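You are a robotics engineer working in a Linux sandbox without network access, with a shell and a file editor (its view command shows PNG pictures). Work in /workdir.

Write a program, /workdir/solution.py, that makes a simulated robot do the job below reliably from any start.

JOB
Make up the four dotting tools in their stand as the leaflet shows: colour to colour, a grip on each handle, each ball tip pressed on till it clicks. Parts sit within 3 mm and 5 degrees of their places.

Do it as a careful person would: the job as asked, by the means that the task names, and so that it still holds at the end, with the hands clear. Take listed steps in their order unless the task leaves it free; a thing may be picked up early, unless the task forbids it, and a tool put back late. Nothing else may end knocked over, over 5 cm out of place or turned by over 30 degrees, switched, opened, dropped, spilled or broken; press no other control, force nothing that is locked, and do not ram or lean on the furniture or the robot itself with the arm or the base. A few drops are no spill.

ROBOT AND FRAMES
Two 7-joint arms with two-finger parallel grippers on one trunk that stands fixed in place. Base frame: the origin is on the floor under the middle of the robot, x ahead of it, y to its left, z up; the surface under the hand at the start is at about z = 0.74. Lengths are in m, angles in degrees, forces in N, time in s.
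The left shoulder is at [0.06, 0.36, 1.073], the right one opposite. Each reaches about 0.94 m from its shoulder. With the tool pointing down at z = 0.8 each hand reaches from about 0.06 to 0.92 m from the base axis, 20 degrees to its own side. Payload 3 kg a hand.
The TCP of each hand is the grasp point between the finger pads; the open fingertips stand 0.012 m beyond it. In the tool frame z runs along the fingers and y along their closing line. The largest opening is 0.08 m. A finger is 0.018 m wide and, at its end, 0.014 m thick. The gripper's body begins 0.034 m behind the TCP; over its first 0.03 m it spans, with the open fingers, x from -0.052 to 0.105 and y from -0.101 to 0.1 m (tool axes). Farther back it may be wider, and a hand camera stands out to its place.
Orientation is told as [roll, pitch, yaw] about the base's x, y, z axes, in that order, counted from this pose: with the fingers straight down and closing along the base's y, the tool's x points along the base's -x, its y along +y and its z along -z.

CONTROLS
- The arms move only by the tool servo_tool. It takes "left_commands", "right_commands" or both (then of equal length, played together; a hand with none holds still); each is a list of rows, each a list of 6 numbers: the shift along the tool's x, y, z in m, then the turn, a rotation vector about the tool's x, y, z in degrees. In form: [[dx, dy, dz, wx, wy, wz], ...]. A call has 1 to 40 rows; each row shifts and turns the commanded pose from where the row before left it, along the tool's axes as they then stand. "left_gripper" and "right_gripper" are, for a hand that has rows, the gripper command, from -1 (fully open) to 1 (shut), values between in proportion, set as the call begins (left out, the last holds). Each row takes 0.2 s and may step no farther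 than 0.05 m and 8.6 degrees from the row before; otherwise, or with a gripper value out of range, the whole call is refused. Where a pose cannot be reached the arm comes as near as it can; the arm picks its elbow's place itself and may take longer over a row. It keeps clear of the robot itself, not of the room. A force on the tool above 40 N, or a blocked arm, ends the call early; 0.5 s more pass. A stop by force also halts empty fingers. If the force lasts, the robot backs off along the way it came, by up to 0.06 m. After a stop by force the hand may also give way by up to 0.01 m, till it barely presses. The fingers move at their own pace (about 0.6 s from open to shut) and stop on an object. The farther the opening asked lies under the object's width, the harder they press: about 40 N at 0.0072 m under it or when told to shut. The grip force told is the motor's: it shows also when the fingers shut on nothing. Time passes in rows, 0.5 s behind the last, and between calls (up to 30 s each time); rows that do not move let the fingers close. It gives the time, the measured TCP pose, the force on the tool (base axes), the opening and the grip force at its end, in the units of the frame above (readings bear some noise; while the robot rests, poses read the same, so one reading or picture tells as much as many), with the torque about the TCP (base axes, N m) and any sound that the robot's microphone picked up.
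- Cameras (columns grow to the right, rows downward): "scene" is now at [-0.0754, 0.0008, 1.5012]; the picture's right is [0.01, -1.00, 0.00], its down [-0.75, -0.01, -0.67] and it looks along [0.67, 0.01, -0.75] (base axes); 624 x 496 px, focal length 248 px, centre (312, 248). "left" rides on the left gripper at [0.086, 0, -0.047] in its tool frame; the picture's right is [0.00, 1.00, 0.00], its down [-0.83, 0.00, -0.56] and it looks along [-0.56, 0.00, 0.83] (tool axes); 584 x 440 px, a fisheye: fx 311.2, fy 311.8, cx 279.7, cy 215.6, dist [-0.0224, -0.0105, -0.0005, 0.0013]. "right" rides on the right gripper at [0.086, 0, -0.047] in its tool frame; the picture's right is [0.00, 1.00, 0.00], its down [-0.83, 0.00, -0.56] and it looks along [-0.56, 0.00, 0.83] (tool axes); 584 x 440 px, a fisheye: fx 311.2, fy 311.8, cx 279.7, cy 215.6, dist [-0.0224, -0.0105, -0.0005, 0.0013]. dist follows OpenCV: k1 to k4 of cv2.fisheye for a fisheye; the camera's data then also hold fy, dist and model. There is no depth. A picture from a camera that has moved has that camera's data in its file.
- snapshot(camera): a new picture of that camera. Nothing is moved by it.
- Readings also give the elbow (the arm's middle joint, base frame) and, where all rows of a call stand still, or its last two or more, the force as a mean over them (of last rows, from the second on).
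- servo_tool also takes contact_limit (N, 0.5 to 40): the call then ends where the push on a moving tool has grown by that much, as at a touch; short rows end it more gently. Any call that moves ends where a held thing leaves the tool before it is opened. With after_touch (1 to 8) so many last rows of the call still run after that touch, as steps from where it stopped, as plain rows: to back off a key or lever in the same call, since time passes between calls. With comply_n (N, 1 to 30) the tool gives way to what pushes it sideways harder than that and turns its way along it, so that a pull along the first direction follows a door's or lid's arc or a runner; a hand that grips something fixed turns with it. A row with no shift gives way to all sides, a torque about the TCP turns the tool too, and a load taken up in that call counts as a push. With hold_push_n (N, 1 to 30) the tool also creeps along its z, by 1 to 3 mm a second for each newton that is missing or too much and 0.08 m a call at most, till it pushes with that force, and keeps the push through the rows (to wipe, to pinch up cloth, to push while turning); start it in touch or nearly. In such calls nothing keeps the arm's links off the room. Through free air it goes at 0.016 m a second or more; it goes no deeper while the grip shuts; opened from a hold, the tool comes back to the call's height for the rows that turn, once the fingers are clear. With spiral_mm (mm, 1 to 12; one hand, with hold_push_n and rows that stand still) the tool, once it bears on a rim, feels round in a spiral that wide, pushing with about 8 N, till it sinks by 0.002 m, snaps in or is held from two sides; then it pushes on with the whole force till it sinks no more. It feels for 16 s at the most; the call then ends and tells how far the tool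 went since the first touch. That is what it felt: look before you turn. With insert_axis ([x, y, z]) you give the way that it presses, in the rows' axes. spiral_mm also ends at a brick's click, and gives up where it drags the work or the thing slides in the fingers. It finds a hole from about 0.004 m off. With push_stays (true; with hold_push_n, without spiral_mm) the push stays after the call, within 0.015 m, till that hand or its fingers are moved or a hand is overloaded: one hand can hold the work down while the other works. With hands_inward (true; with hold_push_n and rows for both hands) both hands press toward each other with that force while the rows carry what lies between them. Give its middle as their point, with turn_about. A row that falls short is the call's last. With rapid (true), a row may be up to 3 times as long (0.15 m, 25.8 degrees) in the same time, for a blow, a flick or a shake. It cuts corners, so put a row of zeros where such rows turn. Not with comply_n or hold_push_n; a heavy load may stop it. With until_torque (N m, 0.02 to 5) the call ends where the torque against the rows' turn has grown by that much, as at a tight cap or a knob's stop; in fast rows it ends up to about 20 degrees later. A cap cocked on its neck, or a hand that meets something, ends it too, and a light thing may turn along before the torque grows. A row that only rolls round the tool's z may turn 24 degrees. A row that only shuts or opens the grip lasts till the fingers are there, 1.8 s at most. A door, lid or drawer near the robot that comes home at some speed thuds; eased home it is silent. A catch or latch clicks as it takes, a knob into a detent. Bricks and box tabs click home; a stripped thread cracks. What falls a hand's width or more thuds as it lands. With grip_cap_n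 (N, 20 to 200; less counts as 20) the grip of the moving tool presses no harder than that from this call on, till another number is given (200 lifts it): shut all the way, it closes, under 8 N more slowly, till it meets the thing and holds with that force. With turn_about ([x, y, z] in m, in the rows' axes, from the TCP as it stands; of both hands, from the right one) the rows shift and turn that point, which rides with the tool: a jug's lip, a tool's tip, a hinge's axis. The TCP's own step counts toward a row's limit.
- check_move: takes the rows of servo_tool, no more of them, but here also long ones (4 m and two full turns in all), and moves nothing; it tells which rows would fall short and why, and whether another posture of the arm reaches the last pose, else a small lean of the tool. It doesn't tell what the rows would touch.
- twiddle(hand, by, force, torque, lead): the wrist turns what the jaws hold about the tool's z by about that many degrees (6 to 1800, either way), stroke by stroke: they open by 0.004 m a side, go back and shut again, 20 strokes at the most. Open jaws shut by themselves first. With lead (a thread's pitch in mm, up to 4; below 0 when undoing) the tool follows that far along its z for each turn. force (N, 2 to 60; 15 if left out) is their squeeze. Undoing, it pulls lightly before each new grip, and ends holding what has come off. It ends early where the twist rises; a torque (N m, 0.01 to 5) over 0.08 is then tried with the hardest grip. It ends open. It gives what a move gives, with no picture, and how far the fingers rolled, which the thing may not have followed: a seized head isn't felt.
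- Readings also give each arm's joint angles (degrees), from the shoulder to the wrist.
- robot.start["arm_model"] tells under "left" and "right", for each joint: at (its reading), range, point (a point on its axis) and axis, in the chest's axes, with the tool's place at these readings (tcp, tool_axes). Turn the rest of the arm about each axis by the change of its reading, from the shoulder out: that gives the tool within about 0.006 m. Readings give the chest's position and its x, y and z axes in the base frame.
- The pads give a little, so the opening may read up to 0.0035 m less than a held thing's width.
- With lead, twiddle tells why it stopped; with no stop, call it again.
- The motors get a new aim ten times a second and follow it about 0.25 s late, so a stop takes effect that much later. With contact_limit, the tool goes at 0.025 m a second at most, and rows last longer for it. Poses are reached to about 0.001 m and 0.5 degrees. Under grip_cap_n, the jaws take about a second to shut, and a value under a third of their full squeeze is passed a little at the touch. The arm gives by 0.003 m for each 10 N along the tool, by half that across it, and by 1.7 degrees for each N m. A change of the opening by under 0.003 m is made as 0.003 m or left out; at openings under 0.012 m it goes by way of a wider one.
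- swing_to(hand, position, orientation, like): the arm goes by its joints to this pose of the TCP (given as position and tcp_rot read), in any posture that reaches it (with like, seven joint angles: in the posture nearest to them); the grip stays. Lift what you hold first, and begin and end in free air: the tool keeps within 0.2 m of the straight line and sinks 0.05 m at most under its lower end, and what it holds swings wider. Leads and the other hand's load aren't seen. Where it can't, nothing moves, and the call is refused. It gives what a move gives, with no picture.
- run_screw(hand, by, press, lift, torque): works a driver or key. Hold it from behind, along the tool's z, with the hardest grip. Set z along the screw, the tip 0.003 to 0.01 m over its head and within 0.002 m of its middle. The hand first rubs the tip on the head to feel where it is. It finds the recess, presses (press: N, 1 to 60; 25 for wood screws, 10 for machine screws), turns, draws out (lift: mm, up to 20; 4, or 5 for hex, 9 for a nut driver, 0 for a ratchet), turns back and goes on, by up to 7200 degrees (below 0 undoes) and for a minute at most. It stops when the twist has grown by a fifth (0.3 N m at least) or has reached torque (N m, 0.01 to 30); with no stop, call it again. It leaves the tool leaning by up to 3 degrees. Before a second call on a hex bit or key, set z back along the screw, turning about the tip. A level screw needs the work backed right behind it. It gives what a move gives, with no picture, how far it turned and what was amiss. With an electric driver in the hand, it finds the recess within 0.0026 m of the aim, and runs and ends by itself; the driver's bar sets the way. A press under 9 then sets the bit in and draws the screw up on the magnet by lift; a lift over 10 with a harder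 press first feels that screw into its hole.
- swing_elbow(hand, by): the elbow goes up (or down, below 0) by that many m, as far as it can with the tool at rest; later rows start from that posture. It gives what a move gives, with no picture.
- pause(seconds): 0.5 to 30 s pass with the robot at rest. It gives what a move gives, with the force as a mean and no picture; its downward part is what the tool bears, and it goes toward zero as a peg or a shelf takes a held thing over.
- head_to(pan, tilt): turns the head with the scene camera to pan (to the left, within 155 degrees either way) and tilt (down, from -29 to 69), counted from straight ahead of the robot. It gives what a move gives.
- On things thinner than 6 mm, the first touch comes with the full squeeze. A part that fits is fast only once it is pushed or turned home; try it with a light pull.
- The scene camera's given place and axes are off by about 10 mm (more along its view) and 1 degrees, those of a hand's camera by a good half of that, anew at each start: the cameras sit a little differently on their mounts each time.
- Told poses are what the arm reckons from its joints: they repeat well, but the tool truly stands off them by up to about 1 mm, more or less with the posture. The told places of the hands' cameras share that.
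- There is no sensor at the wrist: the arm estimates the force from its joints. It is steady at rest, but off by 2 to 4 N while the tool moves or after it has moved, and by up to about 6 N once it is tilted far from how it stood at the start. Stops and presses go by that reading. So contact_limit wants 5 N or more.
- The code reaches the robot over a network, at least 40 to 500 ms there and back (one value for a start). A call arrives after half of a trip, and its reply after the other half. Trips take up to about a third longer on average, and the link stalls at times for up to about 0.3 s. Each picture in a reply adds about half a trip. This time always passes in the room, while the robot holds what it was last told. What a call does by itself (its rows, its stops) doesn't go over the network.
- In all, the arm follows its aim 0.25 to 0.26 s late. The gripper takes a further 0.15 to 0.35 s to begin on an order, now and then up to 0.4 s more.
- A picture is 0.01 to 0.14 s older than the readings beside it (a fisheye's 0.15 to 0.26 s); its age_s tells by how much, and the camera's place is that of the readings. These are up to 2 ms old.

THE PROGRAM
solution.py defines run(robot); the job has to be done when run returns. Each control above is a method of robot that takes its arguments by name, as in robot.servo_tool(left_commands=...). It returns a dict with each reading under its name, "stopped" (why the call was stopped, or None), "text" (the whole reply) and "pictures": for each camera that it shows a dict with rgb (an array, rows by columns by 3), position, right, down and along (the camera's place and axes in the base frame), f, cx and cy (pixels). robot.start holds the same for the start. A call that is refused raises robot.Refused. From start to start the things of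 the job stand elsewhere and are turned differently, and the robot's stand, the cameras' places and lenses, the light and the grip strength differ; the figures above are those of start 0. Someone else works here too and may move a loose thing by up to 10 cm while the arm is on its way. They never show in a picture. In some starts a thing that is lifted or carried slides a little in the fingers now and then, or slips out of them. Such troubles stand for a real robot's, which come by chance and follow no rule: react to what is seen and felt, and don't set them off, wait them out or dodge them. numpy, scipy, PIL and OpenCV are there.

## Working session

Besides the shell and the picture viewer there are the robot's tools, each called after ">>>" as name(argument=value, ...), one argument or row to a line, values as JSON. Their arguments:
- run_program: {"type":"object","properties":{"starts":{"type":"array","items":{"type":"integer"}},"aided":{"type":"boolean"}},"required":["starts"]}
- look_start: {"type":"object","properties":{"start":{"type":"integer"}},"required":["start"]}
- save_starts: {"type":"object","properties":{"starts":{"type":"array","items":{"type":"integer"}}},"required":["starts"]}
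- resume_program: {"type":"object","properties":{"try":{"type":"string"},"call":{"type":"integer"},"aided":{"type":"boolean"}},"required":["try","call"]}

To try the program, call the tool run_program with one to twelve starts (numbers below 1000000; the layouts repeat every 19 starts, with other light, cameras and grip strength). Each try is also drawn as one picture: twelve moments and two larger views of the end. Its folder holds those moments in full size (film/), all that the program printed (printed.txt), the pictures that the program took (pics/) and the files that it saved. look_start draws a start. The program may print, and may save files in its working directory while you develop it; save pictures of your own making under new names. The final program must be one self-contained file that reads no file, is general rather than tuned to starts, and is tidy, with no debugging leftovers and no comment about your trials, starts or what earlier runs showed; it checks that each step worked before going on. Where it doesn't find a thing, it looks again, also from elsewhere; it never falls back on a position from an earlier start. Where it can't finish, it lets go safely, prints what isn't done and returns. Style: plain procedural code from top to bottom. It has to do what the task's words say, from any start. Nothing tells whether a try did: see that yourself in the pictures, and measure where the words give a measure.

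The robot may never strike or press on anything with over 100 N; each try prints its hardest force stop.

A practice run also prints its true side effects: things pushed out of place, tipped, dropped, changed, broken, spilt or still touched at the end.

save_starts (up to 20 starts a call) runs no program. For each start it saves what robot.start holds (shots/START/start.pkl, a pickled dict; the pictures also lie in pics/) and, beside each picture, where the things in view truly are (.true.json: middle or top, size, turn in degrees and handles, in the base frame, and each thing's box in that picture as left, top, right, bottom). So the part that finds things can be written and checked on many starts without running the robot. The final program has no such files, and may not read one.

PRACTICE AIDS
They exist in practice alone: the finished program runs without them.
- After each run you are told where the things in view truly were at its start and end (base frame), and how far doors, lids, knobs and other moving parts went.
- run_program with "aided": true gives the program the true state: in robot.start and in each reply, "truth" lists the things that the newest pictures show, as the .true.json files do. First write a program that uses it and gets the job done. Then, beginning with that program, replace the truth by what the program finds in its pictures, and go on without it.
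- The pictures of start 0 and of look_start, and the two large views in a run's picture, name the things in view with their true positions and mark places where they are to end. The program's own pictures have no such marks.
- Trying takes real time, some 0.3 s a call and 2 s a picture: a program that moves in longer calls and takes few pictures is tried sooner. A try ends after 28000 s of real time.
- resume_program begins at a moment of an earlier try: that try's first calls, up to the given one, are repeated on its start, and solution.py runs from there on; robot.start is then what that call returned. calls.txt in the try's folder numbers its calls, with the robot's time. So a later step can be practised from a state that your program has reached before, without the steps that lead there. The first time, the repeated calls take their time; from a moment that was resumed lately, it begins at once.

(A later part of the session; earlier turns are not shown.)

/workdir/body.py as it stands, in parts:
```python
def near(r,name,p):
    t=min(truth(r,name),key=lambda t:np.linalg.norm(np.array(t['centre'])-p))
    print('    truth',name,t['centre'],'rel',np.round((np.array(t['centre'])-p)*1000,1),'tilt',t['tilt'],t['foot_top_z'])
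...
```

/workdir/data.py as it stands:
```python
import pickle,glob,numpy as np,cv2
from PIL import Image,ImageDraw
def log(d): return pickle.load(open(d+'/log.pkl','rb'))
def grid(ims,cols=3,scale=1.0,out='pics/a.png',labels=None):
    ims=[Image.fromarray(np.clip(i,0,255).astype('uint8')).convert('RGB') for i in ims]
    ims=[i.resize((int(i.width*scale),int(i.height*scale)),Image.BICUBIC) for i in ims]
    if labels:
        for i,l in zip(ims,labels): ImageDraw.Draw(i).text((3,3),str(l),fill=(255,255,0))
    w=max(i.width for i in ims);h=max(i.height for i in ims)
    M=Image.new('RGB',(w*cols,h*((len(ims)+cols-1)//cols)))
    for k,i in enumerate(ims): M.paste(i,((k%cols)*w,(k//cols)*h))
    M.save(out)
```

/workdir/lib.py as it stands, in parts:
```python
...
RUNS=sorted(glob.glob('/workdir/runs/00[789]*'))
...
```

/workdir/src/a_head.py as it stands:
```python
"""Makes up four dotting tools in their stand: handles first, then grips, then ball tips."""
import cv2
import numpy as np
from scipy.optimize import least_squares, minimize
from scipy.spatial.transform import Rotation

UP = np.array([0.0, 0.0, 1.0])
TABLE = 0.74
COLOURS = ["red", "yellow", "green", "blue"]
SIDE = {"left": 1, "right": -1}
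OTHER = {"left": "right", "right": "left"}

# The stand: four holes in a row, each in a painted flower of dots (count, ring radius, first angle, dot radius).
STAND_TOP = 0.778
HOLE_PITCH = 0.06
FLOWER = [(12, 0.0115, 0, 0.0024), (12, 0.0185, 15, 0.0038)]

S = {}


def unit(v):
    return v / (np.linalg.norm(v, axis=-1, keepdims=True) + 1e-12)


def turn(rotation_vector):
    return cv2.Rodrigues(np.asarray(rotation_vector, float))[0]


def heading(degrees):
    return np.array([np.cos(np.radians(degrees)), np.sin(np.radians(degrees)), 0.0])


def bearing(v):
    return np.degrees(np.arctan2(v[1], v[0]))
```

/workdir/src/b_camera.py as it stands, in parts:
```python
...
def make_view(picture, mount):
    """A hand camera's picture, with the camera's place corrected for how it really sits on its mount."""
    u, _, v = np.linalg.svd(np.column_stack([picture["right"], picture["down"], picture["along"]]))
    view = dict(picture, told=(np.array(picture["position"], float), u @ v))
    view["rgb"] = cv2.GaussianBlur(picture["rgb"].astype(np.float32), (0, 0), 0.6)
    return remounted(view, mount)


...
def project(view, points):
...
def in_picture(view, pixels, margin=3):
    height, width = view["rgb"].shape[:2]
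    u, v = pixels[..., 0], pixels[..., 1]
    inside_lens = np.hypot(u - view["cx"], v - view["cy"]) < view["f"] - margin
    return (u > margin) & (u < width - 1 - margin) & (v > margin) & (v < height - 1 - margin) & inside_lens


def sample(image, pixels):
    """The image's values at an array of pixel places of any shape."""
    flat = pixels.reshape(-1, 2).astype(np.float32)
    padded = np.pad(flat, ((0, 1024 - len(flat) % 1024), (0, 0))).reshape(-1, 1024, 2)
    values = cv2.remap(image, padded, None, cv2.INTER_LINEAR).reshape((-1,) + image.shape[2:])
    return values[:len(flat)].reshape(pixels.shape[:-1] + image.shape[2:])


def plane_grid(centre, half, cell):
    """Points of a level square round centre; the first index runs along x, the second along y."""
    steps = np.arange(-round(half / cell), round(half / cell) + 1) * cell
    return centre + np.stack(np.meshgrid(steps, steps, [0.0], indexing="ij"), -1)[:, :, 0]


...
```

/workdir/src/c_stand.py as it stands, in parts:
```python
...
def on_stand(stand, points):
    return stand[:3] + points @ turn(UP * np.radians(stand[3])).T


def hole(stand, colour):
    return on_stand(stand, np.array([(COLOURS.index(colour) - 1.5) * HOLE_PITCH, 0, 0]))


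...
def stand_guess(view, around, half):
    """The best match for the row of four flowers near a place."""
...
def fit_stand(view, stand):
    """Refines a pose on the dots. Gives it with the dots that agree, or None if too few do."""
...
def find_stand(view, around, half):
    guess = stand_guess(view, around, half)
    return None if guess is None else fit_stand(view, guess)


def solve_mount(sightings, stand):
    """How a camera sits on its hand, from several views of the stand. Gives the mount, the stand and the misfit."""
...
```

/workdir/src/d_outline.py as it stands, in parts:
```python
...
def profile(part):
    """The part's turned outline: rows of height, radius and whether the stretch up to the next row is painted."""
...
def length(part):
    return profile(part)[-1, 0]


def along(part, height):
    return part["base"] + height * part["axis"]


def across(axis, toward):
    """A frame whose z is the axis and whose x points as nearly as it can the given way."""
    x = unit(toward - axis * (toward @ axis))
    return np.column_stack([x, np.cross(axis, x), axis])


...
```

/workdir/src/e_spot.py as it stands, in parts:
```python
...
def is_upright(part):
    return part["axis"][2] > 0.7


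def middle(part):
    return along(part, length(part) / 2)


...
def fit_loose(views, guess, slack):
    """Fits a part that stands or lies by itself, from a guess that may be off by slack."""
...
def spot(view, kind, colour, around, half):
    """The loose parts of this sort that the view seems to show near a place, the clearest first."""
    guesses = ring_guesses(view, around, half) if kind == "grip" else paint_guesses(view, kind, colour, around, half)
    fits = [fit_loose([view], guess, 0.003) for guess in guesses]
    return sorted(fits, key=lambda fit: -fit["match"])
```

```bash
cd /workdir && cat > src/f_motion.py <<'E'

# ---------------------------------------------------------------- moving the arms
# A hand's pose is (position, [roll, pitch, yaw]). Yaw is counted on past 180, so it also tells how the wrist is wound.

class Setback(Exception):
    """A step did not work."""


def axes(angles):
    return Rotation.from_euler("xyz", angles, degrees=True).as_matrix() * [-1, 1, -1]


def angles_of(frame):
    return Rotation.from_matrix(frame * [-1, 1, -1]).as_euler("xyz", degrees=True)


def measured(hand):
    angles = np.array(S["reply"][hand + "_tcp_rot"], float)
    if hand in S["aim"]:
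        angles[2] += 360 * np.round((S["aim"][hand][1][2] - angles[2]) / 360)
    return np.array(S["reply"][hand + "_position"], float), angles


def opening_of(hand):
    return S["reply"][hand + "_grip_width"]


def rows_between(start, goal, step):
    """Rows that carry the wrist along a straight line while the tool turns, each with the pose it leads to."""
    (p0, a0), (p1, a1) = start, goal
    z0, z1 = axes(a0)[:, 2], axes(a1)[:, 2]
    count = int(max(1, np.ceil(np.linalg.norm(p1 - p0) / step), np.ceil(np.abs(a1 - a0).max() / 8)))
    while True:
        rows, last, last_frame = [], p0, axes(a0)
        for share in np.arange(1, count + 1) / count:
            angles = a0 + share * (a1 - a0)
            frame = axes(angles)
            position = p0 + share * (p1 - p0) + WRIST_BACK * (frame[:, 2] - z0 - share * (z1 - z0)) * [1, 1, 0]
            row = np.r_[(position - last) @ last_frame, np.degrees(Rotation.from_matrix(last_frame.T @ frame).as_rotvec())]
            rows.append((row, (position, angles)))
            last, last_frame = position, frame
        if all(np.linalg.norm(row[:3]) <= 1.001 * step and np.linalg.norm(row[3:]) <= 8.3 for row, _ in rows):
            return rows
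        count += 1


def move(hand, poses, opening=None, step=0.035, **feel):
    """Goes through the poses. With options for feeling, tells whether it was stopped; without, a stop is a setback."""
    rows, last = [], S["aim"][hand]
    for position, angles in poses:
        goal = np.array(position, float), np.array(angles, float)
        rows += rows_between(last, goal, step)
        last = goal
    for first in range(0, len(rows), 40):
        batch = rows[first:first + 40]
        order = {hand + "_commands": [row.tolist() for row, _ in batch]}
        if opening is not None:
            order[hand + "_gripper"] = float(1 - opening / 0.04)
        reply = S["reply"] = S["robot"].servo_tool(**order, **feel)
        wanted, reached = batch[-1][1], measured(hand)
        short = not feel and np.linalg.norm(reached[0] - wanted[0]) > 0.005
        if reply["stopped"] or short or "hold_push_n" in feel:
            S["aim"][hand] = reached
        else:
            S["aim"][hand] = wanted if feel else tuple(w + 0.25 * (r - w) for w, r in zip(wanted, reached))
        if reply["stopped"]:
            if not feel:
                raise Setback(f"the {hand} hand was stopped: {reply['stopped']}")
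            return True
    if not feel and np.linalg.norm(reached[0] - wanted[0]) > 0.02:
        raise Setback(f"the {hand} hand did not get there")
    return False


def shift(hand, by, **options):
    position, angles = S["aim"][hand]
    return move(hand, [(position + by, angles)], **options)


def set_jaws(hand, opening):
    move(hand, [S["aim"][hand]] * 3, opening)


def settle(hand, position, angles):
    """Goes to a nearby pose and takes out what the joints' friction leaves."""
    move(hand, [(position, angles)], step=0.012)
    for _ in range(3):
        error = position - measured(hand)[0]
        if np.linalg.norm(error[:2]) < 0.0005:
            break
        shift(hand, error, grip_cap_n=200)


def travel(hand, position, angles, opening=None, height=CRUISE):
    """Goes up, over and down, and comes to rest there."""
    here, turned = S["aim"][hand]
    level = max(height, min(here[2], position[2]))
    poses = [(np.r_[here[:2], level], turned)] if here[2] < level - 0.001 else []
    poses += [(np.r_[position[:2], max(level, position[2])], angles), (position, angles), (position, angles)]
    move(hand, poses, opening)


def park(hand):
    place = PARKED * [1, SIDE[hand], 1]
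    if np.linalg.norm(S["aim"][hand][0] - place) > 0.02:
        travel(hand, place, [0, 0, 0], height=0.96)


def look(hand):
    view = make_view(S["robot"].snapshot(camera=hand)["pictures"][hand], S["mount"][hand])
    view["hands"] = [(measured(h)[0], axes(measured(h)[1]), opening_of(h)) for h in SIDE]
    return view


def to_tool(hand, part):
    position, angles = measured(hand)
    return dict(part, base=(part["base"] - position) @ axes(angles), axis=part["axis"] @ axes(angles))


def to_room(hand, part):
    position, angles = measured(hand)
    return dict(part, base=position + axes(angles) @ part["base"], axis=axes(angles) @ part["axis"])


# ---------------------------------------------------------------- choosing poses

def shoulder(hand):
    return np.array([0.06, 0.36 * SIDE[hand], 1.073])


def strain(hand, position, angles):
    """How awkward a pose is for the arm with its elbow up: infinite beyond its reach or its wrist's range."""
    frame = axes(angles)
    tool = frame[:, 2]
    span = position - WRIST_BACK * tool - shoulder(hand)
    distance = np.linalg.norm(span) - 0.08
    bend = np.arccos(np.clip((distance ** 2 + FOREARM ** 2 - UPPER_ARM ** 2) / (2 * distance * FOREARM), -1, 1)) + 0.21
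    forearm = across(unit(span), -UP) @ [np.sin(bend), 0, np.cos(bend)]
    outward = across(tool, forearm)[:, 0]
    reach = np.linalg.norm(span - WRIST_OFFSET * outward)
    wrist_bend = np.degrees(np.arccos(forearm @ tool))
    wound = -SIDE[hand] * np.degrees(np.arctan2(outward @ frame[:, 1], -outward @ frame[:, 0]))
    wound += 360 * np.round(((angles[2] - bearing(span)) * SIDE[hand] - wound) / 360)
    if not 0.24 < reach < 0.712 or not -200 < wound < 110:
        return np.inf
    return ((max(0, reach - 0.67) / 0.025) ** 2 + (max(0, 20 - wrist_bend) / 12) ** 2
            + (max(0, wound - 70, -160 - wound) / 22) ** 2 + abs(wound) / 200)


def post(place, top, radius):
    """An upright obstacle, as a column of balls (x, y, z, radius)."""
    return [[place[0], place[1], z, radius] for z in np.arange(top - 0.7 * radius, TABLE, -0.006)]


def stand_posts(skip=None):
    """The stand, and what stands in it but for one colour, as obstacles."""
    stand = S["stand"]
    balls = [[*on_stand(stand, np.array([x, y, -0.008])), 0.008]
             for x in np.linspace(-0.118, 0.118, 21) for y in np.linspace(-0.038, 0.026, 6)]
    for colour, kinds in S["fitted"].items():
        if kinds and colour != skip:
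            top = seated(kinds[-1] if "tip" in kinds else "handle", colour)
            balls += post(top["base"], along(top, length(top))[2], 0.008)
    return balls


def pose_cost(hand, position, angles, balls):
    """The strain of a pose, and more where the hand comes near an obstacle; infinite where it would touch one."""
    cost = strain(hand, position, angles)
    if cost == np.inf:
        return cost
    centres = (balls[:, :3] - position) @ axes(angles)
    gap = min((np.linalg.norm(np.maximum(0, np.maximum(low - centres, centres - high)), axis=1) - balls[:, 3]).min()
              for low, high in HAND_BOXES)
    return cost + (max(0, 0.012 - gap) / 0.005) ** 2 if gap > 0.002 else np.inf


def best_yaw(hand, base, hold, balls):
    """The cheapest pose in which a part held like this stands upright with its base at that place: cost and pose."""
    balls = np.array(balls)
    poses = [upright_pose(base, hold, yaw) for yaw in range(-252, 253, 6)]
    return min(((pose_cost(hand, *pose, balls), pose) for pose in poses), key=lambda option: option[0])


def upright_pose(base, hold, yaw):
    x, y, z = hold["axis"] * [-1, 1, -1]
    angles = np.array([np.degrees(np.arctan2(y, z)), -np.degrees(np.arctan2(x, np.hypot(y, z))), yaw])
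    return base - axes(angles) @ hold["base"], angles


def top_hold(kind, tilt):
    """A standing part in the tool's frame, when it is taken from above with the camera raised by tilt."""
    axis = axes([0, tilt, 0])[2]
    fingertips = 0.012 * np.cos(np.radians(tilt)) + 0.009 * np.sin(np.radians(tilt))
    return dict(base=-max(GRASP_HEIGHT[kind], fingertips + 0.002) * axis, axis=axis)


def seated(kind, colour):
    """The part as it is to end."""
    part = dict(kind=kind, colour=None if kind == "grip" else colour, base=hole(S["stand"], colour) + UP * SEAT[kind], axis=UP)
    return dict(part, sunk=0.002 - SEAT[kind]) if kind == "handle" else part


def placing_costs(kind, colour):
    """For each hand and tilt of its hold, the cost of seating this part."""
    base, balls = seated(kind, colour)["base"], stand_posts(colour)
    return {(hand, tilt): best_yaw(hand, base, top_hold(kind, tilt), balls)[0] + tilt / 15 for hand in SIDE for tilt in TILTS}

E
cat > src/g_job.py <<'E'

# ---------------------------------------------------------------- finding things

def lookouts(near):
    """Views over the table, from the nearest to that place on."""
    for place in sorted(LOOKOUTS, key=lambda place: np.linalg.norm(place - near[:2])):
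        hand = "left" if place[1] > 0 else "right"
        if S["hold"] and np.linalg.norm(place - shoulder(S["hold"]["hand"])[:2]) < 0.8:
            hand = S["hold"]["hand"]
        park(OTHER[hand])
        travel(hand, np.r_[place, 0.96 if not S["hold"] else 0.98], [0, 15, 0], height=0.96)
        yield look(hand), place


def view_stand_from(hand, place, swing, aside, height):
    """A view of the stand from about over it, with the hand turned by swing and set aside."""
    park(OTHER[hand])
    way = (place - shoulder(hand)) * [1, 1, 0]
    position = place - unit(way) * max(0, np.linalg.norm(way) - 0.75) + aside * np.cross(UP, unit(way))
    travel(hand, np.r_[position[:2], height], [0, 0, bearing(way) + swing], height=height)
    return look(hand)


def search_stand(hand, near):
    for view, place in lookouts(near):
        guess = stand_guess(view, place, 0.35)
        if guess is not None:
            found = find_stand(view_stand_from(hand, guess[:3], 0, 0, 0.98 if S["hold"] else CRUISE), guess, 0.15)
            if found:
                S["stand"] = found[0]
                return
    raise Setback("the stand is not to be found")


def track_stand(view):
    found = fit_stand(view, S["stand"]) or find_stand(view, S["stand"], 0.25)
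    if found:
        S["stand"] = found[0]
    return bool(found)


def calibrate(hand):
    """Learns from the stand's dots how this hand's camera sits on its mount."""
    for _ in range(3):
        sightings = []
        for swing, aside in ((-65, 0), (0, 0.05), (0, -0.05), (65, 0)):
            view = view_stand_from(hand, S["stand"][:3], swing, aside, 0.9)
            found = find_stand(view, S["stand"], 0.25)
            if found:
                sightings.append((view, found[1], found[2]))
        if len(sightings) == 4:
            mount, stand, misfit = solve_mount(sightings, found[0])
            if misfit < 0.6:
                S["mount"][hand], S["stand"] = mount, stand
                return
        search_stand(hand, S["stand"][:3])
    raise Setback(f"the {hand} camera's views of the stand do not agree")


def over_stand(point, margin):
    x, y, _ = (point - S["stand"][:3]) @ turn(UP * np.radians(S["stand"][3]))
    return abs(x) < 0.125 + margin and abs(y + 0.006) < 0.04 + margin


def sightings_of(kind, colour):
    """Loose parts of this sort as they come into view, each with the other small parts round it as obstacles."""
    for view, place in lookouts(S["seen"][kind]):
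        for part in spot(view, kind, colour, place, 0.26):
            if part["match"] > GLIMPSE[kind] and not over_stand(middle(part), 0):
                sorts = [("grip", None)] + [("tip", other) for other in COLOURS]
                others = [other for sort in sorts for other in spot(view, *sort, middle(part), 0.15)
                          if other["match"] > GLIMPSE[other["kind"]] and np.linalg.norm((middle(other) - middle(part))[:2]) > 0.012]
                yield part, [ball for other in others for ball in post(other["base"], along(other, length(other))[2], 0.008)]


# ---------------------------------------------------------------- picking up

def lying_grasp(part, yaw):
    position = along(part, BODY_GRASP)
    return np.r_[position[:2], max(position[2] + 0.0035, TABLE + 0.014)], np.array([0, 0, yaw])


def grasp_pose(part, tilt, yaw):
    if is_upright(part):
        return upright_pose(part["base"], top_hold(part["kind"], tilt), yaw)
    return lying_grasp(part, yaw + (bearing(part["axis"]) - yaw + 180) % 360 - 180)


def choose_grasp(part, colour, balls):
    """The hand, tilt and yaw that take this part most cheaply toward its seat."""
    placing, balls = placing_costs(part["kind"], colour), balls + stand_posts()
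    options = []
    for hand in SIDE:
        if is_upright(part):
            for tilt in TILTS:
                cost, pose = best_yaw(hand, part["base"], top_hold(part["kind"], tilt), balls)
                options.append((cost + min(placing[hand, tilt], RELAY_COST + tilt / 15), hand, tilt, pose[1][2]))
        else:
            onward = min([RELAY_COST] + [placing[OTHER[hand], tilt] for tilt in TILTS])
            for yaw in bearing(part["axis"]) + np.array([-360, 0, 360]):
                options.append((pose_cost(hand, *lying_grasp(part, yaw), np.array(balls)) + onward, hand, 0, yaw))
    cost, *grasp = min(options)
    return grasp if cost < np.inf else None


def take(hand, part, tilt, yaw):
    """Comes down on a sighted part, measuring it on the way, and lifts it. False if it is not there after all."""
    kind = part["kind"]
    park(OTHER[hand])
    position, angles = grasp_pose(part, tilt, yaw)
    travel(hand, np.r_[position[:2], max(0.905, position[2] + 0.1)], angles, OPEN)
    views = [look(hand)]
    part = fit_loose(views, part, 0.004)
    if part["match"] < GLIMPSE[kind]:
        return False
    position, angles = grasp_pose(part, tilt, yaw)
    above = position + UP * 0.045
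    if move(hand, [(np.r_[position[:2], S["aim"][hand][0][2]], angles), (above, angles), (above, angles)], step=0.025):
        raise Setback("something is in the hand's way")
    views.append(look(hand))
    part = fit_loose(views, part, 0.002)
    if min(fit_still(view, part)["match"] for view in views) < GLIMPSE[kind] or part["stray"] > 5:
        return False
    S["seen"][kind] = middle(part)
    position, angles = grasp_pose(part, tilt, yaw)
    settle(hand, position + UP * 0.036, angles)
    if shift(hand, position - measured(hand)[0], step=0.005, contact_limit=10):
        raise Setback(f"the fingers met something beside the {kind}")
    views.append(look(hand))
    part = fit_loose(views, part, 0.001)
    if fit_still(views[-1], part)["match"] < GLIMPSE[kind]:
        return False
    close_on(hand, part)
    shift(hand, UP * 0.05, step=0.02)
    return True


def fit_still(view, part):
    return fit_part([view], part, view["frame"][:, 0], [0.0004, 0.0004, 0.0004, 0.004, 0.004], length(part) / 2)


def close_on(hand, part):
    """Shuts the fingers, checks the width, and notes how the part sits between them."""
    set_jaws(hand, 0)
    hold = to_tool(hand, part)
    height = -hold["base"] @ hold["axis"]
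    width = 2 * np.interp(min(height, 0.01) if part["kind"] == "tip" else height, *profile(part)[:, :2].T)
    if not width - 0.003 < opening_of(hand) < width + 0.001:
        set_jaws(hand, OPEN)
        raise Setback(f"the fingers missed the {part['kind']}")
    grasped, axis = along(hold, height) * [1, 0, 1], unit(hold["axis"] * [1, 0, 1])
    S["hold"] = dict(kind=part["kind"], colour=part["colour"], hand=hand, base=grasped - height * axis, axis=axis)


def pick_up(kind, colour):
    for part, balls in sightings_of(kind, None if kind == "grip" else colour):
        grasp = choose_grasp(part, colour, balls)
        if grasp:
            if take(grasp[0], part, *grasp[1:]):
                return
            rise(grasp[0])
    raise Setback(f"no {kind} was found that a hand can take")


def rise(hand):
    height = S["aim"][hand][0][2]
    if height < CRUISE:
        shift(hand, UP * (CRUISE - height))


def check_hold(view):
    """Measures the held part again, and follows it if it has slid."""
    hold = S["hold"]
    hand = hold["hand"]
    if opening_of(hand) < 0.002:
        raise Setback(f"the {hold['kind']} has slipped out")
    part, pivot = to_room(hand, hold), -hold["base"] @ hold["axis"]
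    sideways = np.cross(axes(measured(hand)[1])[:, 1], part["axis"])
    kept = fit_part([view], part, sideways, [0.0004, 0.0004, 0.0005, 0.006, 0.005], pivot)
    nudges = [sign * np.eye(5)[k] for k in (0, 2, 3) for sign in (-1, 1)] + [np.zeros(5)]
    slid = fit_part([view], part, sideways, [0.003, 0.0005, 0.004, 0.07, 0.01], pivot, nudges)
    S["hold"] = to_tool(hand, slid if slid["match"] > kept["match"] + 0.12 else kept)


# ---------------------------------------------------------------- passing a part on

def hand_over(tilt):
    """One hand holds a handle out by its body, pin slanting up; the other takes it by the neck."""
    giver = S["hold"]["hand"]
    taker, side = OTHER[giver], SIDE[giver]
    meeting = np.array([np.clip(S["stand"][0] - 0.1, 0.5, 0.62), 0, CRUISE])
    offered = np.array([0, -45, -90 * side])
    park(taker)
    travel(giver, meeting, offered)
    check_hold(look(giver))
    part = to_room(giver, S["hold"])
    angles = angles_of(across(-part["axis"], -heading(0)) @ turn([0, np.radians(tilt), 0]))
    travel(taker, along(part, 0.2), angles, OPEN, height=0.96)
    views = []
    for gap, slack in ((0.055, 0.002), (0.025, 0.001), (0, 0.001)):
        pose = along(part, GRASP_HEIGHT["handle"] + gap), angles
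        move(taker, [pose, pose], step=0.02)
        views.append(look(taker))
        nudges = [np.zeros(5)] + [sign * np.eye(5)[k] for k in range(3) for sign in (-1, 1)]
        part = fit_part(views, part, heading(0), [slack, slack, slack, 0.008, 0.015], 0.06, nudges)
        if part["match"] < GLIMPSE["handle"]:
            raise Setback("the handle is not where it was held out")
    close_on(taker, part)
    set_jaws(giver, 0.035)
    shift(giver, -0.06 * axes(offered)[:, 2])
    check_hold(look(taker))
    park(giver)


def free_spot(hand):
    """A bare patch of the table that both hands reach."""
    for _ in range(2):
        view, place = next(lookouts(np.array([0.62, 0.0])))
        spots = [np.array([x, y, TABLE]) for x in np.arange(0.46, 0.78, 0.02) for y in np.arange(-0.16, 0.17, 0.02)]
        options = []
        for spot_ in spots:
            cost = sum(strain(h, spot_ + UP * 0.02, np.zeros(3)) for h in SIDE)
            if cost < np.inf and not over_stand(spot_, 0.075):
                pixels = project(view, plane_grid(spot_, 0.065, 0.002))
                patch = cv2.medianBlur(np.log(sample(view["rgb"], pixels) + 8), 5)
                edges = np.abs(cv2.morphologyEx(patch, cv2.MORPH_GRADIENT, np.ones((3, 3)))).max(2) > 0.12
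                options.append((100 * (edges | ~in_picture(view, pixels)).mean() + cost, tuple(spot_)))
        if options:
            return np.array(min(options)[1])
    raise Setback("there is no free spot on the table")


def set_down():
    """Puts the held part on the table, where either hand can take it."""
    hand = S["hold"]["hand"]
    place = free_spot(hand)
    check_hold(look(hand))
    hold = S["hold"]
    if abs(hold["axis"][2]) > 0.5:
        position, angles = best_yaw(hand, place, hold, stand_posts())[1]
    else:
        position, angles = place + [-0.018, 0, 0.012], np.zeros(3)
    travel(hand, position + UP * 0.012, angles)
    shift(hand, -UP * 0.018, step=0.003, contact_limit=6)
    S["seen"][hold["kind"]] = place
    let_go(hand)


def let_go(hand):
    set_jaws(hand, OPEN)
    S["hold"] = None
    position, angles = S["aim"][hand]
    move(hand, [(position + UP * 0.06, angles)] * 2, step=0.02)


# ---------------------------------------------------------------- seating a part

def fit_in_stand(views, kind, colour):
    """Fits a part where it should sit in the stand, with the play that it has there."""
    part = seated(kind, colour)
    if kind == "handle":
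        return fit_part(views, part, heading(0), [0.0004, 0.0004, 0.001, 0.012, 0.012], 0.014)
    nudges = [(0, 0, k, 0, 0) for k in (0, 1, 2)]
    return fit_part(views, part, heading(0), [0.001, 0.001, 0.0025, 0.01, 0.01], 0, nudges)


def height_over_seat(hand, colour):
    return (to_room(hand, S["hold"])["base"] - seated(S["hold"]["kind"], colour)["base"])[2]


def line_up(hand, colour, yaw):
    """Brings the held part just over its hole or pin, by what the camera shows of both."""
    kind, views = S["hold"]["kind"], []
    while len(views) < 2:
        before = hole(S["stand"], colour)
        base = before + UP * (ENTRY[kind] + 0.02 if views else 0.12)
        position, angles = upright_pose(base, S["hold"], yaw)
        if views:
            move(hand, [(np.r_[position[:2], S["aim"][hand][0][2]], angles), (position, angles), (position, angles)], step=0.025)
        else:
            travel(hand, position, angles, height=max(CRUISE, position[2]))
        views.append(look(hand))
        check_hold(views[-1])
        if not track_stand(views[-1]) and len(views) == 1:
            search_stand(hand, before)
        if np.linalg.norm(hole(S["stand"], colour) - before) > 0.012:
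            raise Setback("the stand has been moved")
    target = hole(S["stand"], colour)
    if kind != "handle":
        below = fit_in_stand(views, KINDS[KINDS.index(kind) - 1], colour)
        if below["match"] < GLIMPSE[below["kind"]]:
            raise Setback(f"the {colour} {below['kind']} does not show in the stand")
        target = np.r_[along(below, length(below))[:2], target[2]]
    settle(hand, *upright_pose(target + UP * (ENTRY[kind] + 0.004), S["hold"], yaw))


def feel_for_hole(hand):
    axis = -axes(S["aim"][hand][1])[2]
    move(hand, [S["aim"][hand]] * 3, hold_push_n=8, spiral_mm=4, insert_axis=axis.tolist())


def slide_home(hand, colour):
    """Lowers a handle into its hole or a grip down a handle's neck, till it rests."""
    for attempt in range(4):
        if attempt == 2:
            feel_for_hole(hand)
        else:
            shift(hand, -UP * (height_over_seat(hand, colour) + 0.003), step=0.004, contact_limit=8)
        if height_over_seat(hand, colour) < 0.004:
            return
    raise Setback(f"the {S['hold']['kind']} does not go down")


def press_home(hand, colour):
    """Sets a tip on its pin and presses it on, little by little, till it clicks."""
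    shift(hand, -UP * (height_over_seat(hand, colour) + 0.003), step=0.004, contact_limit=8)
    if height_over_seat(hand, colour) > 0.008:
        feel_for_hole(hand)
    for _ in range(8):
        if "snap" in S["reply"]["text"]:
            return
        if S["reply"][hand + "_contact_force"][2] > 22:
            break
        shift(hand, -UP * 0.002, step=0.002, grip_cap_n=200)
    raise Setback("the tip does not click")


def seat(colour, yaw):
    hand, kind = S["hold"]["hand"], S["hold"]["kind"]
    park(OTHER[hand])
    line_up(hand, colour, yaw)
    if kind == "tip":
        press_home(hand, colour)
    else:
        slide_home(hand, colour)
    let_go(hand)
    if not shows_seated(look(hand), kind, colour):
        raise Setback(f"the {kind} does not show in its place")


def shows_seated(view, kind, colour):
    track_stand(view)
    fit = fit_in_stand([view], kind, colour)
    return fit["match"] > GLIMPSE[kind] and abs((fit["base"] - seated(kind, colour)["base"])[2]) < 0.003


# ---------------------------------------------------------------- the job

def bring(kind, colour):
    """Takes a part from wherever it is, passing it on as needed, and seats it."""
    for _ in range(8):
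        hold = S["hold"]
        if not hold:
            pick_up(kind, colour)
            continue
        hand = hold["hand"]
        if abs(hold["axis"][2]) > 0.5:
            cost, pose = best_yaw(hand, seated(kind, colour)["base"], hold, stand_posts(colour))
            if cost < 2 * RELAY_COST:
                return seat(colour, pose[1][2])
        else:
            placing = placing_costs(kind, colour)
            cost, tilt = min((placing[OTHER[hand], tilt], tilt) for tilt in TILTS)
            if cost < RELAY_COST:
                hand_over(tilt)
                continue
        set_down()
    raise Setback(f"neither hand can bring the {kind} to its place")


def recover():
    """After a setback: frees the hands and notes what they still hold."""
    S["reply"] = S["robot"].pause(seconds=1.5)
    if S["hold"] and opening_of(S["hold"]["hand"]) < 0.002:
        S["seen"][S["hold"]["kind"]] = measured(S["hold"]["hand"])[0]
        S["hold"] = None
    for hand in sorted(SIDE, key=lambda hand: -measured(hand)[0][2]):
        position, angles = S["aim"][hand]
        if not S["hold"] or S["hold"]["hand"] != hand:
            set_jaws(hand, OPEN)
        shift(hand, -0.04 * axes(angles)[:, 2] if position[2] > 0.9 else UP * 0.04, step=0.01)
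        park(hand)


def fit_on(kind, colour):
    for _ in range(5):
        try:
            bring(kind, colour)
            S["fitted"][colour].append(kind)
            return
        except Setback as setback:
            print(f"{colour} {kind}: {setback}")
            recover()
    if S["hold"]:
        set_down()


def run(robot):
    S.clear()
    S.update(robot=robot, reply=robot.start, aim={}, hold=None, stand=None, mount={hand: np.zeros(6) for hand in SIDE},
             fitted={colour: [] for colour in COLOURS}, seen={kind: PARKED * [1, 1 if kind == "handle" else -1, 1] for kind in KINDS})
    for hand in SIDE:
        S["aim"][hand] = measured(hand)
    try:
        for hand in ("right", "left"):
            park(hand)
        search_stand("left", np.array([0.62, 0.05]))
        for hand in SIDE:
            calibrate(hand)
        for step, kind in enumerate(KINDS):
            for colour in sorted(COLOURS, key=lambda colour: -np.linalg.norm(hole(S["stand"], colour) - shoulder("right"))):
                if len(S["fitted"][colour]) == step:
                    fit_on(kind, colour)
    except Setback as setback:
        print("Stopped:", setback)
    for hand in SIDE:
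        park(hand)
    missing = [f"{colour} {kind}" for colour in COLOURS for kind in KINDS if kind not in S["fitted"][colour]]
    print("Not done: " + ", ".join(missing) if missing else "All four tools are made up.")
E
python3 - <<'E'
s=open('/workdir/src/a_head.py').read()
s=s.replace("S = {}\n",'''KINDS = ["handle", "grip", "tip"]
SEAT = {"handle": -0.028, "grip": 0.034, "tip": 0.064}
ENTRY = {"handle": 0.0, "grip": 0.073, "tip": 0.073}
GRASP_HEIGHT = {"handle": 0.08, "grip": 0.021, "tip": 0.015}
BODY_GRASP = 0.032
GLIMPSE = {"handle": 0.35, "grip": 0.35, "tip": 0.22}
UPPER_ARM, FOREARM, WRIST_OFFSET, WRIST_BACK = 0.3266, 0.3928, 0.088, 0.207
HAND_BOXES = np.array([((-0.02, -0.103, -0.1), (0.02, 0.103, -0.034)), ((-0.053, -0.017, -0.087), (-0.02, 0.017, -0.046)),
                       ((0.02, -0.022, -0.075), (0.105, 0.022, -0.034)), ((-0.05, -0.05, -0.25), (0.05, 0.05, -0.1)),
                       ((-0.011, -0.046, -0.034), (0.011, 0.046, -0.008)), ((-0.009, -0.031, -0.008), (0.009, 0.031, 0.012))])
OPEN = 0.03
CRUISE = 0.93
PARKED = np.array([0.6, 0.42, 0.98])
TILTS = [0, 10, 20, 30, 40]
RELAY_COST = 8
LOOKOUTS = np.array([(0.62, 0.27), (0.62, -0.29), (0.62, 0.01), (0.74, 0.3), (0.74, -0.3), (0.74, -0.01),
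                     (0.5, 0.15), (0.5, -0.15), (0.6, 0.48), (0.6, -0.46)])

S = {}
''')
open('/workdir/src/a_head.py','w').write(s)
E
cat > dev.py <<'E'


# ---- development logging
import pickle, sys, traceback, builtins
LOG, OUT = [], []
def note(*a):
    OUT.append('%6.1f ' % S['reply']['t'] + ' '.join(map(str, a)))
def print(*a):
    builtins.print('%.0f' % S['reply']['t'], *[str(x)[:170] for x in a]); note('PRINT', *a)
def r_(v, k=1000, n=1): return np.round(np.asarray(v, float) * k, n).tolist()
def chain(k=2): return '<'.join(f.name for f in traceback.extract_stack()[:-k][::-1][:4] if f.name not in ('<lambda>', '<listcomp>', '<genexpr>'))
class Spy:
    def __init__(s, r): s.r = r; s.start = r.start; s.Refused = r.Refused
    def __getattr__(s, name):
        def call(**k):
            r = getattr(s.r, name)(**k)
            if name == 'snapshot':
                LOG.append(dict(tag=chain(3), hand=k['camera'], pic=r['pictures'][k['camera']], truth=r.get('truth'), t=S['reply']['t'],
                                mount=S['mount'].get(k['camera']), hold=S['hold'], stand=S['stand'], fitted={c: list(v) for c, v in S['fitted'].items()},
                                pose={h: (S['reply'][h + '_position'], S['reply'][h + '_tcp_rot'], S['reply'][h + '_grip_width']) for h in SIDE}))
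                note('PIC', len(LOG) - 1, k['camera'], LOG[-1]['tag'])
                if r.get('truth') and S['hold']:
                    p = to_room(S['hold']['hand'], S['hold']); c = [t for t in r['truth'] if p['kind'] in t['name'] and 'tray' not in t['name']]
                    if c:
                        t = min(c, key=lambda t: np.linalg.norm(t['centre'] - middle(p))); note('TRUTH held err', r_(middle(p) - t['centre']), 'tilt', t['tilt'])
            else:
                ex = [l[:150] for l in r['text'].split('\n') if l and not l.startswith(('t:', 'left_', 'right_', 'chest', 'head', 'stops so far'))]
                h = 'left' if 'left_commands' in k or k.get('hand') == 'left' else 'right'
                if name == 'check_move': note('check', ex)
                else: OUT.append('%6.1f   %s %s %s %s j%s F%s w%s %s %s' % (r['t'], name[:5], h[0], r_(r[h + '_position']), r[h + '_tcp_rot'], r_(r[h + '_joint angles'], 1, 0), r[h + '_contact_force'], r_(r[h + '_grip_width']), chain(), ex or ''))
            return r
        return call
def _wrap(name, show):
    f = globals()[name]
    def g(*a, **k):
        r = f(*a, **k)
        note(name.upper(), show(r, *a, **k)); return r
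    globals()[name] = g
def _p(p): return '%s %s base%s axis%s m=%.2f s=%.1f' % (p['kind'], p['colour'], r_(p['base']), r_(p['axis'], 57.3), p.get('match', -1), p.get('stray', -1))
def _fp(r, views, guess, *a, **k): return chain() + ' n%d ' % len(views) + _p(r) + ' d' + str(r_(r['base'] - guess['base']))
_fit_part = fit_part
def fit_part(views, guess, *a, **k):
    r = _fit_part(views, guess, *a, **k)
    if 'spot' not in chain(): note('FIT', _fp(r, views, guess))
    return r
_wrap('spot', lambda r, v, kind, c, *a: '%s %s ' % (kind, c) + str([(r_(middle(p), 1000, 0), round(p['match'], 2), is_upright(p)) for p in r[:6]]).replace('np.float64', '').replace('np.', ''))
_wrap('solve_mount', lambda r, *a: '%s %s stand %s misfit %.2f' % (r_(r[0][:3]), r_(r[0][3:], 57.3, 2), np.round(r[1], 4), r[2]))
_wrap('fit_stand', lambda r, *a: r and '%s %.2f n=%d' % (r_(r[0][:3]), r[0][3], len(r[1])))
_wrap('choose_grasp', lambda r, *a: r)
_wrap('check_hold', lambda r, *a: _p(S['hold']))
_wrap('height_over_seat', lambda r, *a: r_(r))
_wrap('shows_seated', lambda r, *a: r)
_fit_on = fit_on
def fit_on(kind, colour):
    note('=====', kind, colour); return _fit_on(kind, colour)
_run = run
def run(robot):
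    try: _run(Spy(robot))
    finally:
        pickle.dump(LOG, open('log.pkl', 'wb')); open('out.txt', 'w').write('\n'.join(OUT))
E
cat > build.sh <<'E'
#!/bin/bash
cd /workdir; cat src/*.py > solution.py
if [ "$1" != final ]; then cat dev.py >> solution.py; fi
python3 -m pyflakes solution.py 2>/dev/null; python3 -c "import solution" && echo built
E
chmod +x build.sh; ./build.sh; python3 - <<'E'
from lib import *
sz={}
for d in RUNS:
    for e in log(d):
        for t in e['truth']:
            if 'paint' in t['name'] or 'shirt' in t['name'] or 'leaflet' in t['name']: sz[t['name']]=(t['size'],t['foot_top_z'])
print(sz)
E
```

```text
built
{'leaflet': ([0.42, 0.193, 0.265], [0.74, 1.005]), 'yellow fabric paint': ([0.03, 0.03, 0.078], [0.74, 0.818]), 'pink fabric paint': ([0.03, 0.03, 0.078], [0.74, 0.818]), 'fabric paint caddy': ([0.18, 0.068, 0.026], [0.74, 0.766]), 'orange fabric paint': ([0.03, 0.03, 0.078], [0.74, 0.818]), 'folded blue t-shirt': ([0.189, 0.229, 0.021], [0.761, 0.782])}
```

>>> run_program(
  starts=[7,3],
  aided=true,
)

```text
start 7: the program ran to its end; ended at 543 s after 366 calls; force stops 0; side effects: none; picture: runs/010_start7/film.png
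truly, at the start (base frame, m): tool stand middle [0.744, -0.034, 0.759], turned 128.0 degrees; red tool handle middle [0.604, 0.296, 0.758], turned 96.0 degrees; grey finger grip middle [0.644, -0.277, 0.76], turned -95.0 degrees; yellow tool handle middle [0.619, 0.147, 0.758], turned 96.0 degrees; grey finger grip middle [0.64, -0.327, 0.76], turned -95.0 degrees; green tool handle middle [0.614, 0.197, 0.758], turned 96.0 degrees; grey finger grip middle [0.636, -0.377, 0.76], turned -95.0 degrees; blue tool handle middle [0.609, 0.247, 0.758], turned 96.0 degrees; grey finger grip middle [0.632, -0.427, 0.76], turned -95.0 degrees; red ball tip middle [0.706, -0.383, 0.763], turned 85.0 degrees; yellow ball tip middle [0.71, -0.333, 0.764], turned 85.0 degrees; green ball tip middle [0.714, -0.283, 0.766], turned 85.0 degrees; blue ball tip middle [0.702, -0.433, 0.768], turned 85.0 degrees; tip tray middle [0.673, -0.355, 0.745], turned -95.0 degrees; handle tray middle [0.616, 0.222, 0.749], turned -84.0 degrees; leaflet middle [0.999, -0.037, 0.873], turned -100.0 degrees
truly, at the end (base frame, m): tool stand middle [0.744, -0.034, 0.759], turned 128.0 degrees; red tool handle middle [0.795, -0.109, 0.8], turned 14.0 degrees; grey finger grip middle [0.684, 0.033, 0.827], turned -94.0 degrees; yellow tool handle middle [0.758, -0.062, 0.8], turned 17.0 degrees; grey finger grip middle [0.758, -0.062, 0.827], turned -80.0 degrees; green tool handle middle [0.721, -0.014, 0.8], turned -1.0 degrees; grey finger grip middle [0.721, -0.014, 0.827], turned -93.0 degrees; blue tool handle middle [0.684, 0.033, 0.8], turned -3.0 degrees; grey finger grip middle [0.795, -0.109, 0.827], turned -43.0 degrees; red ball tip middle [0.795, -0.109, 0.86], turned 158.0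 degrees; yellow ball tip middle [0.758, -0.062, 0.861], turned 127.0 degrees; green ball tip middle [0.721, -0.014, 0.863], turned 86.0 degrees; blue ball tip middle [0.684, 0.033, 0.865], turned 92.0 degrees; yellow fabric paint middle [0.61, 0.45, 0.779], turned -60.0 degrees; pink fabric paint middle [0.61, 0.515, 0.779], turned -75.0 degrees; tip tray middle [0.673, -0.355, 0.745], turned -94.0 degrees
543 All four tools are made up.

start 3: the program crashed; ended at 175 s after 92 calls; force stops 0; side effects: none; picture: runs/010_start3/film.png
truly, at the start (base frame, m): tool stand middle [0.868, 0.019, 0.759], turned 94.0 degrees; red tool handle middle [0.701, 0.323, 0.758], turned 93.0 degrees; grey finger grip middle [0.739, -0.199, 0.76], turned -74.0 degrees; yellow tool handle middle [0.709, 0.173, 0.758], turned 93.0 degrees; grey finger grip middle [0.752, -0.247, 0.76], turned -74.0 degrees; green tool handle middle [0.706, 0.223, 0.758], turned 93.0 degrees; grey finger grip middle [0.766, -0.295, 0.76], turned -74.0 degrees; blue tool handle middle [0.703, 0.273, 0.758], turned 93.0 degrees; grey finger grip middle [0.779, -0.344, 0.76], turned -74.0 degrees; red ball tip middle [0.833, -0.277, 0.763], turned 106.0 degrees; yellow ball tip middle [0.82, -0.229, 0.764], turned 106.0 degrees; green ball tip middle [0.807, -0.18, 0.766], turned 106.0 degrees; blue ball tip middle [0.847, -0.325, 0.768], turned 106.0 degrees; tip tray middle [0.793, -0.262, 0.745], turned -74.0 degrees; handle tray middle [0.709, 0.248, 0.749], turned -87.0 degrees
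truly, at the end (base frame, m): tool stand middle [0.868, 0.019, 0.759], turned 94.0 degrees; red tool handle middle [0.701, 0.323, 0.758], turned 93.0 degrees; grey finger grip middle [0.739, -0.199, 0.76], turned -74.0 degrees; yellow tool handle middle [0.709, 0.174, 0.758], turned 93.0 degrees; grey finger grip middle [0.752, -0.247, 0.76], turned -74.0 degrees; green tool handle middle [0.706, 0.224, 0.758], turned 93.0 degrees; grey finger grip middle [0.766, -0.295, 0.76], turned -74.0 degrees; blue tool handle middle [0.856, 0.108, 0.8], turned -15.0 degrees; grey finger grip middle [0.779, -0.344, 0.76], turned -74.0 degrees; red ball tip middle [0.833, -0.277, 0.763], turned 106.0 degrees; yellow ball tip middle [0.82, -0.229, 0.764], turned 106.0 degrees; green ball tip middle [0.807, -0.18, 0.766], turned 106.0 degrees; blue ball tip middle [0.847, -0.325, 0.768], turned 106.0 degrees; tip tray middle [0.793, -0.262, 0.745], turned -74.0 degrees; handle tray middle [0.709, 0.248, 0.749], turned -87.0 degrees
160 green handle: the left hand did not get there
173 Stopped: the left hand did not get there
Traceback (most recent call last):
  File "solution.py", line 1126, in run
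    try: _run(Spy(robot))
         ~~~~^^^^^^^^^^^^
  File "solution.py", line 1066, in run
    park(hand)
    ~~~~^^^^^^
  File "solution.py", line 547, in park
    travel(hand, place, [0, 0, 0], height=0.96)
    ~~~~~~^^^^^^^^^^^^^^^^^^^^^^^^^^^^^^^^^^^^^
  File "solution.py", line 541, in travel
    move(hand, poses, opening)
    ~~~~^^^^^^^^^^^^^^^^^^^^^^
  File "solution.py", line 512, in move
    raise Setback(f"the {hand} hand did not get there")
<run_path>.Setback: the left hand did not get there
```

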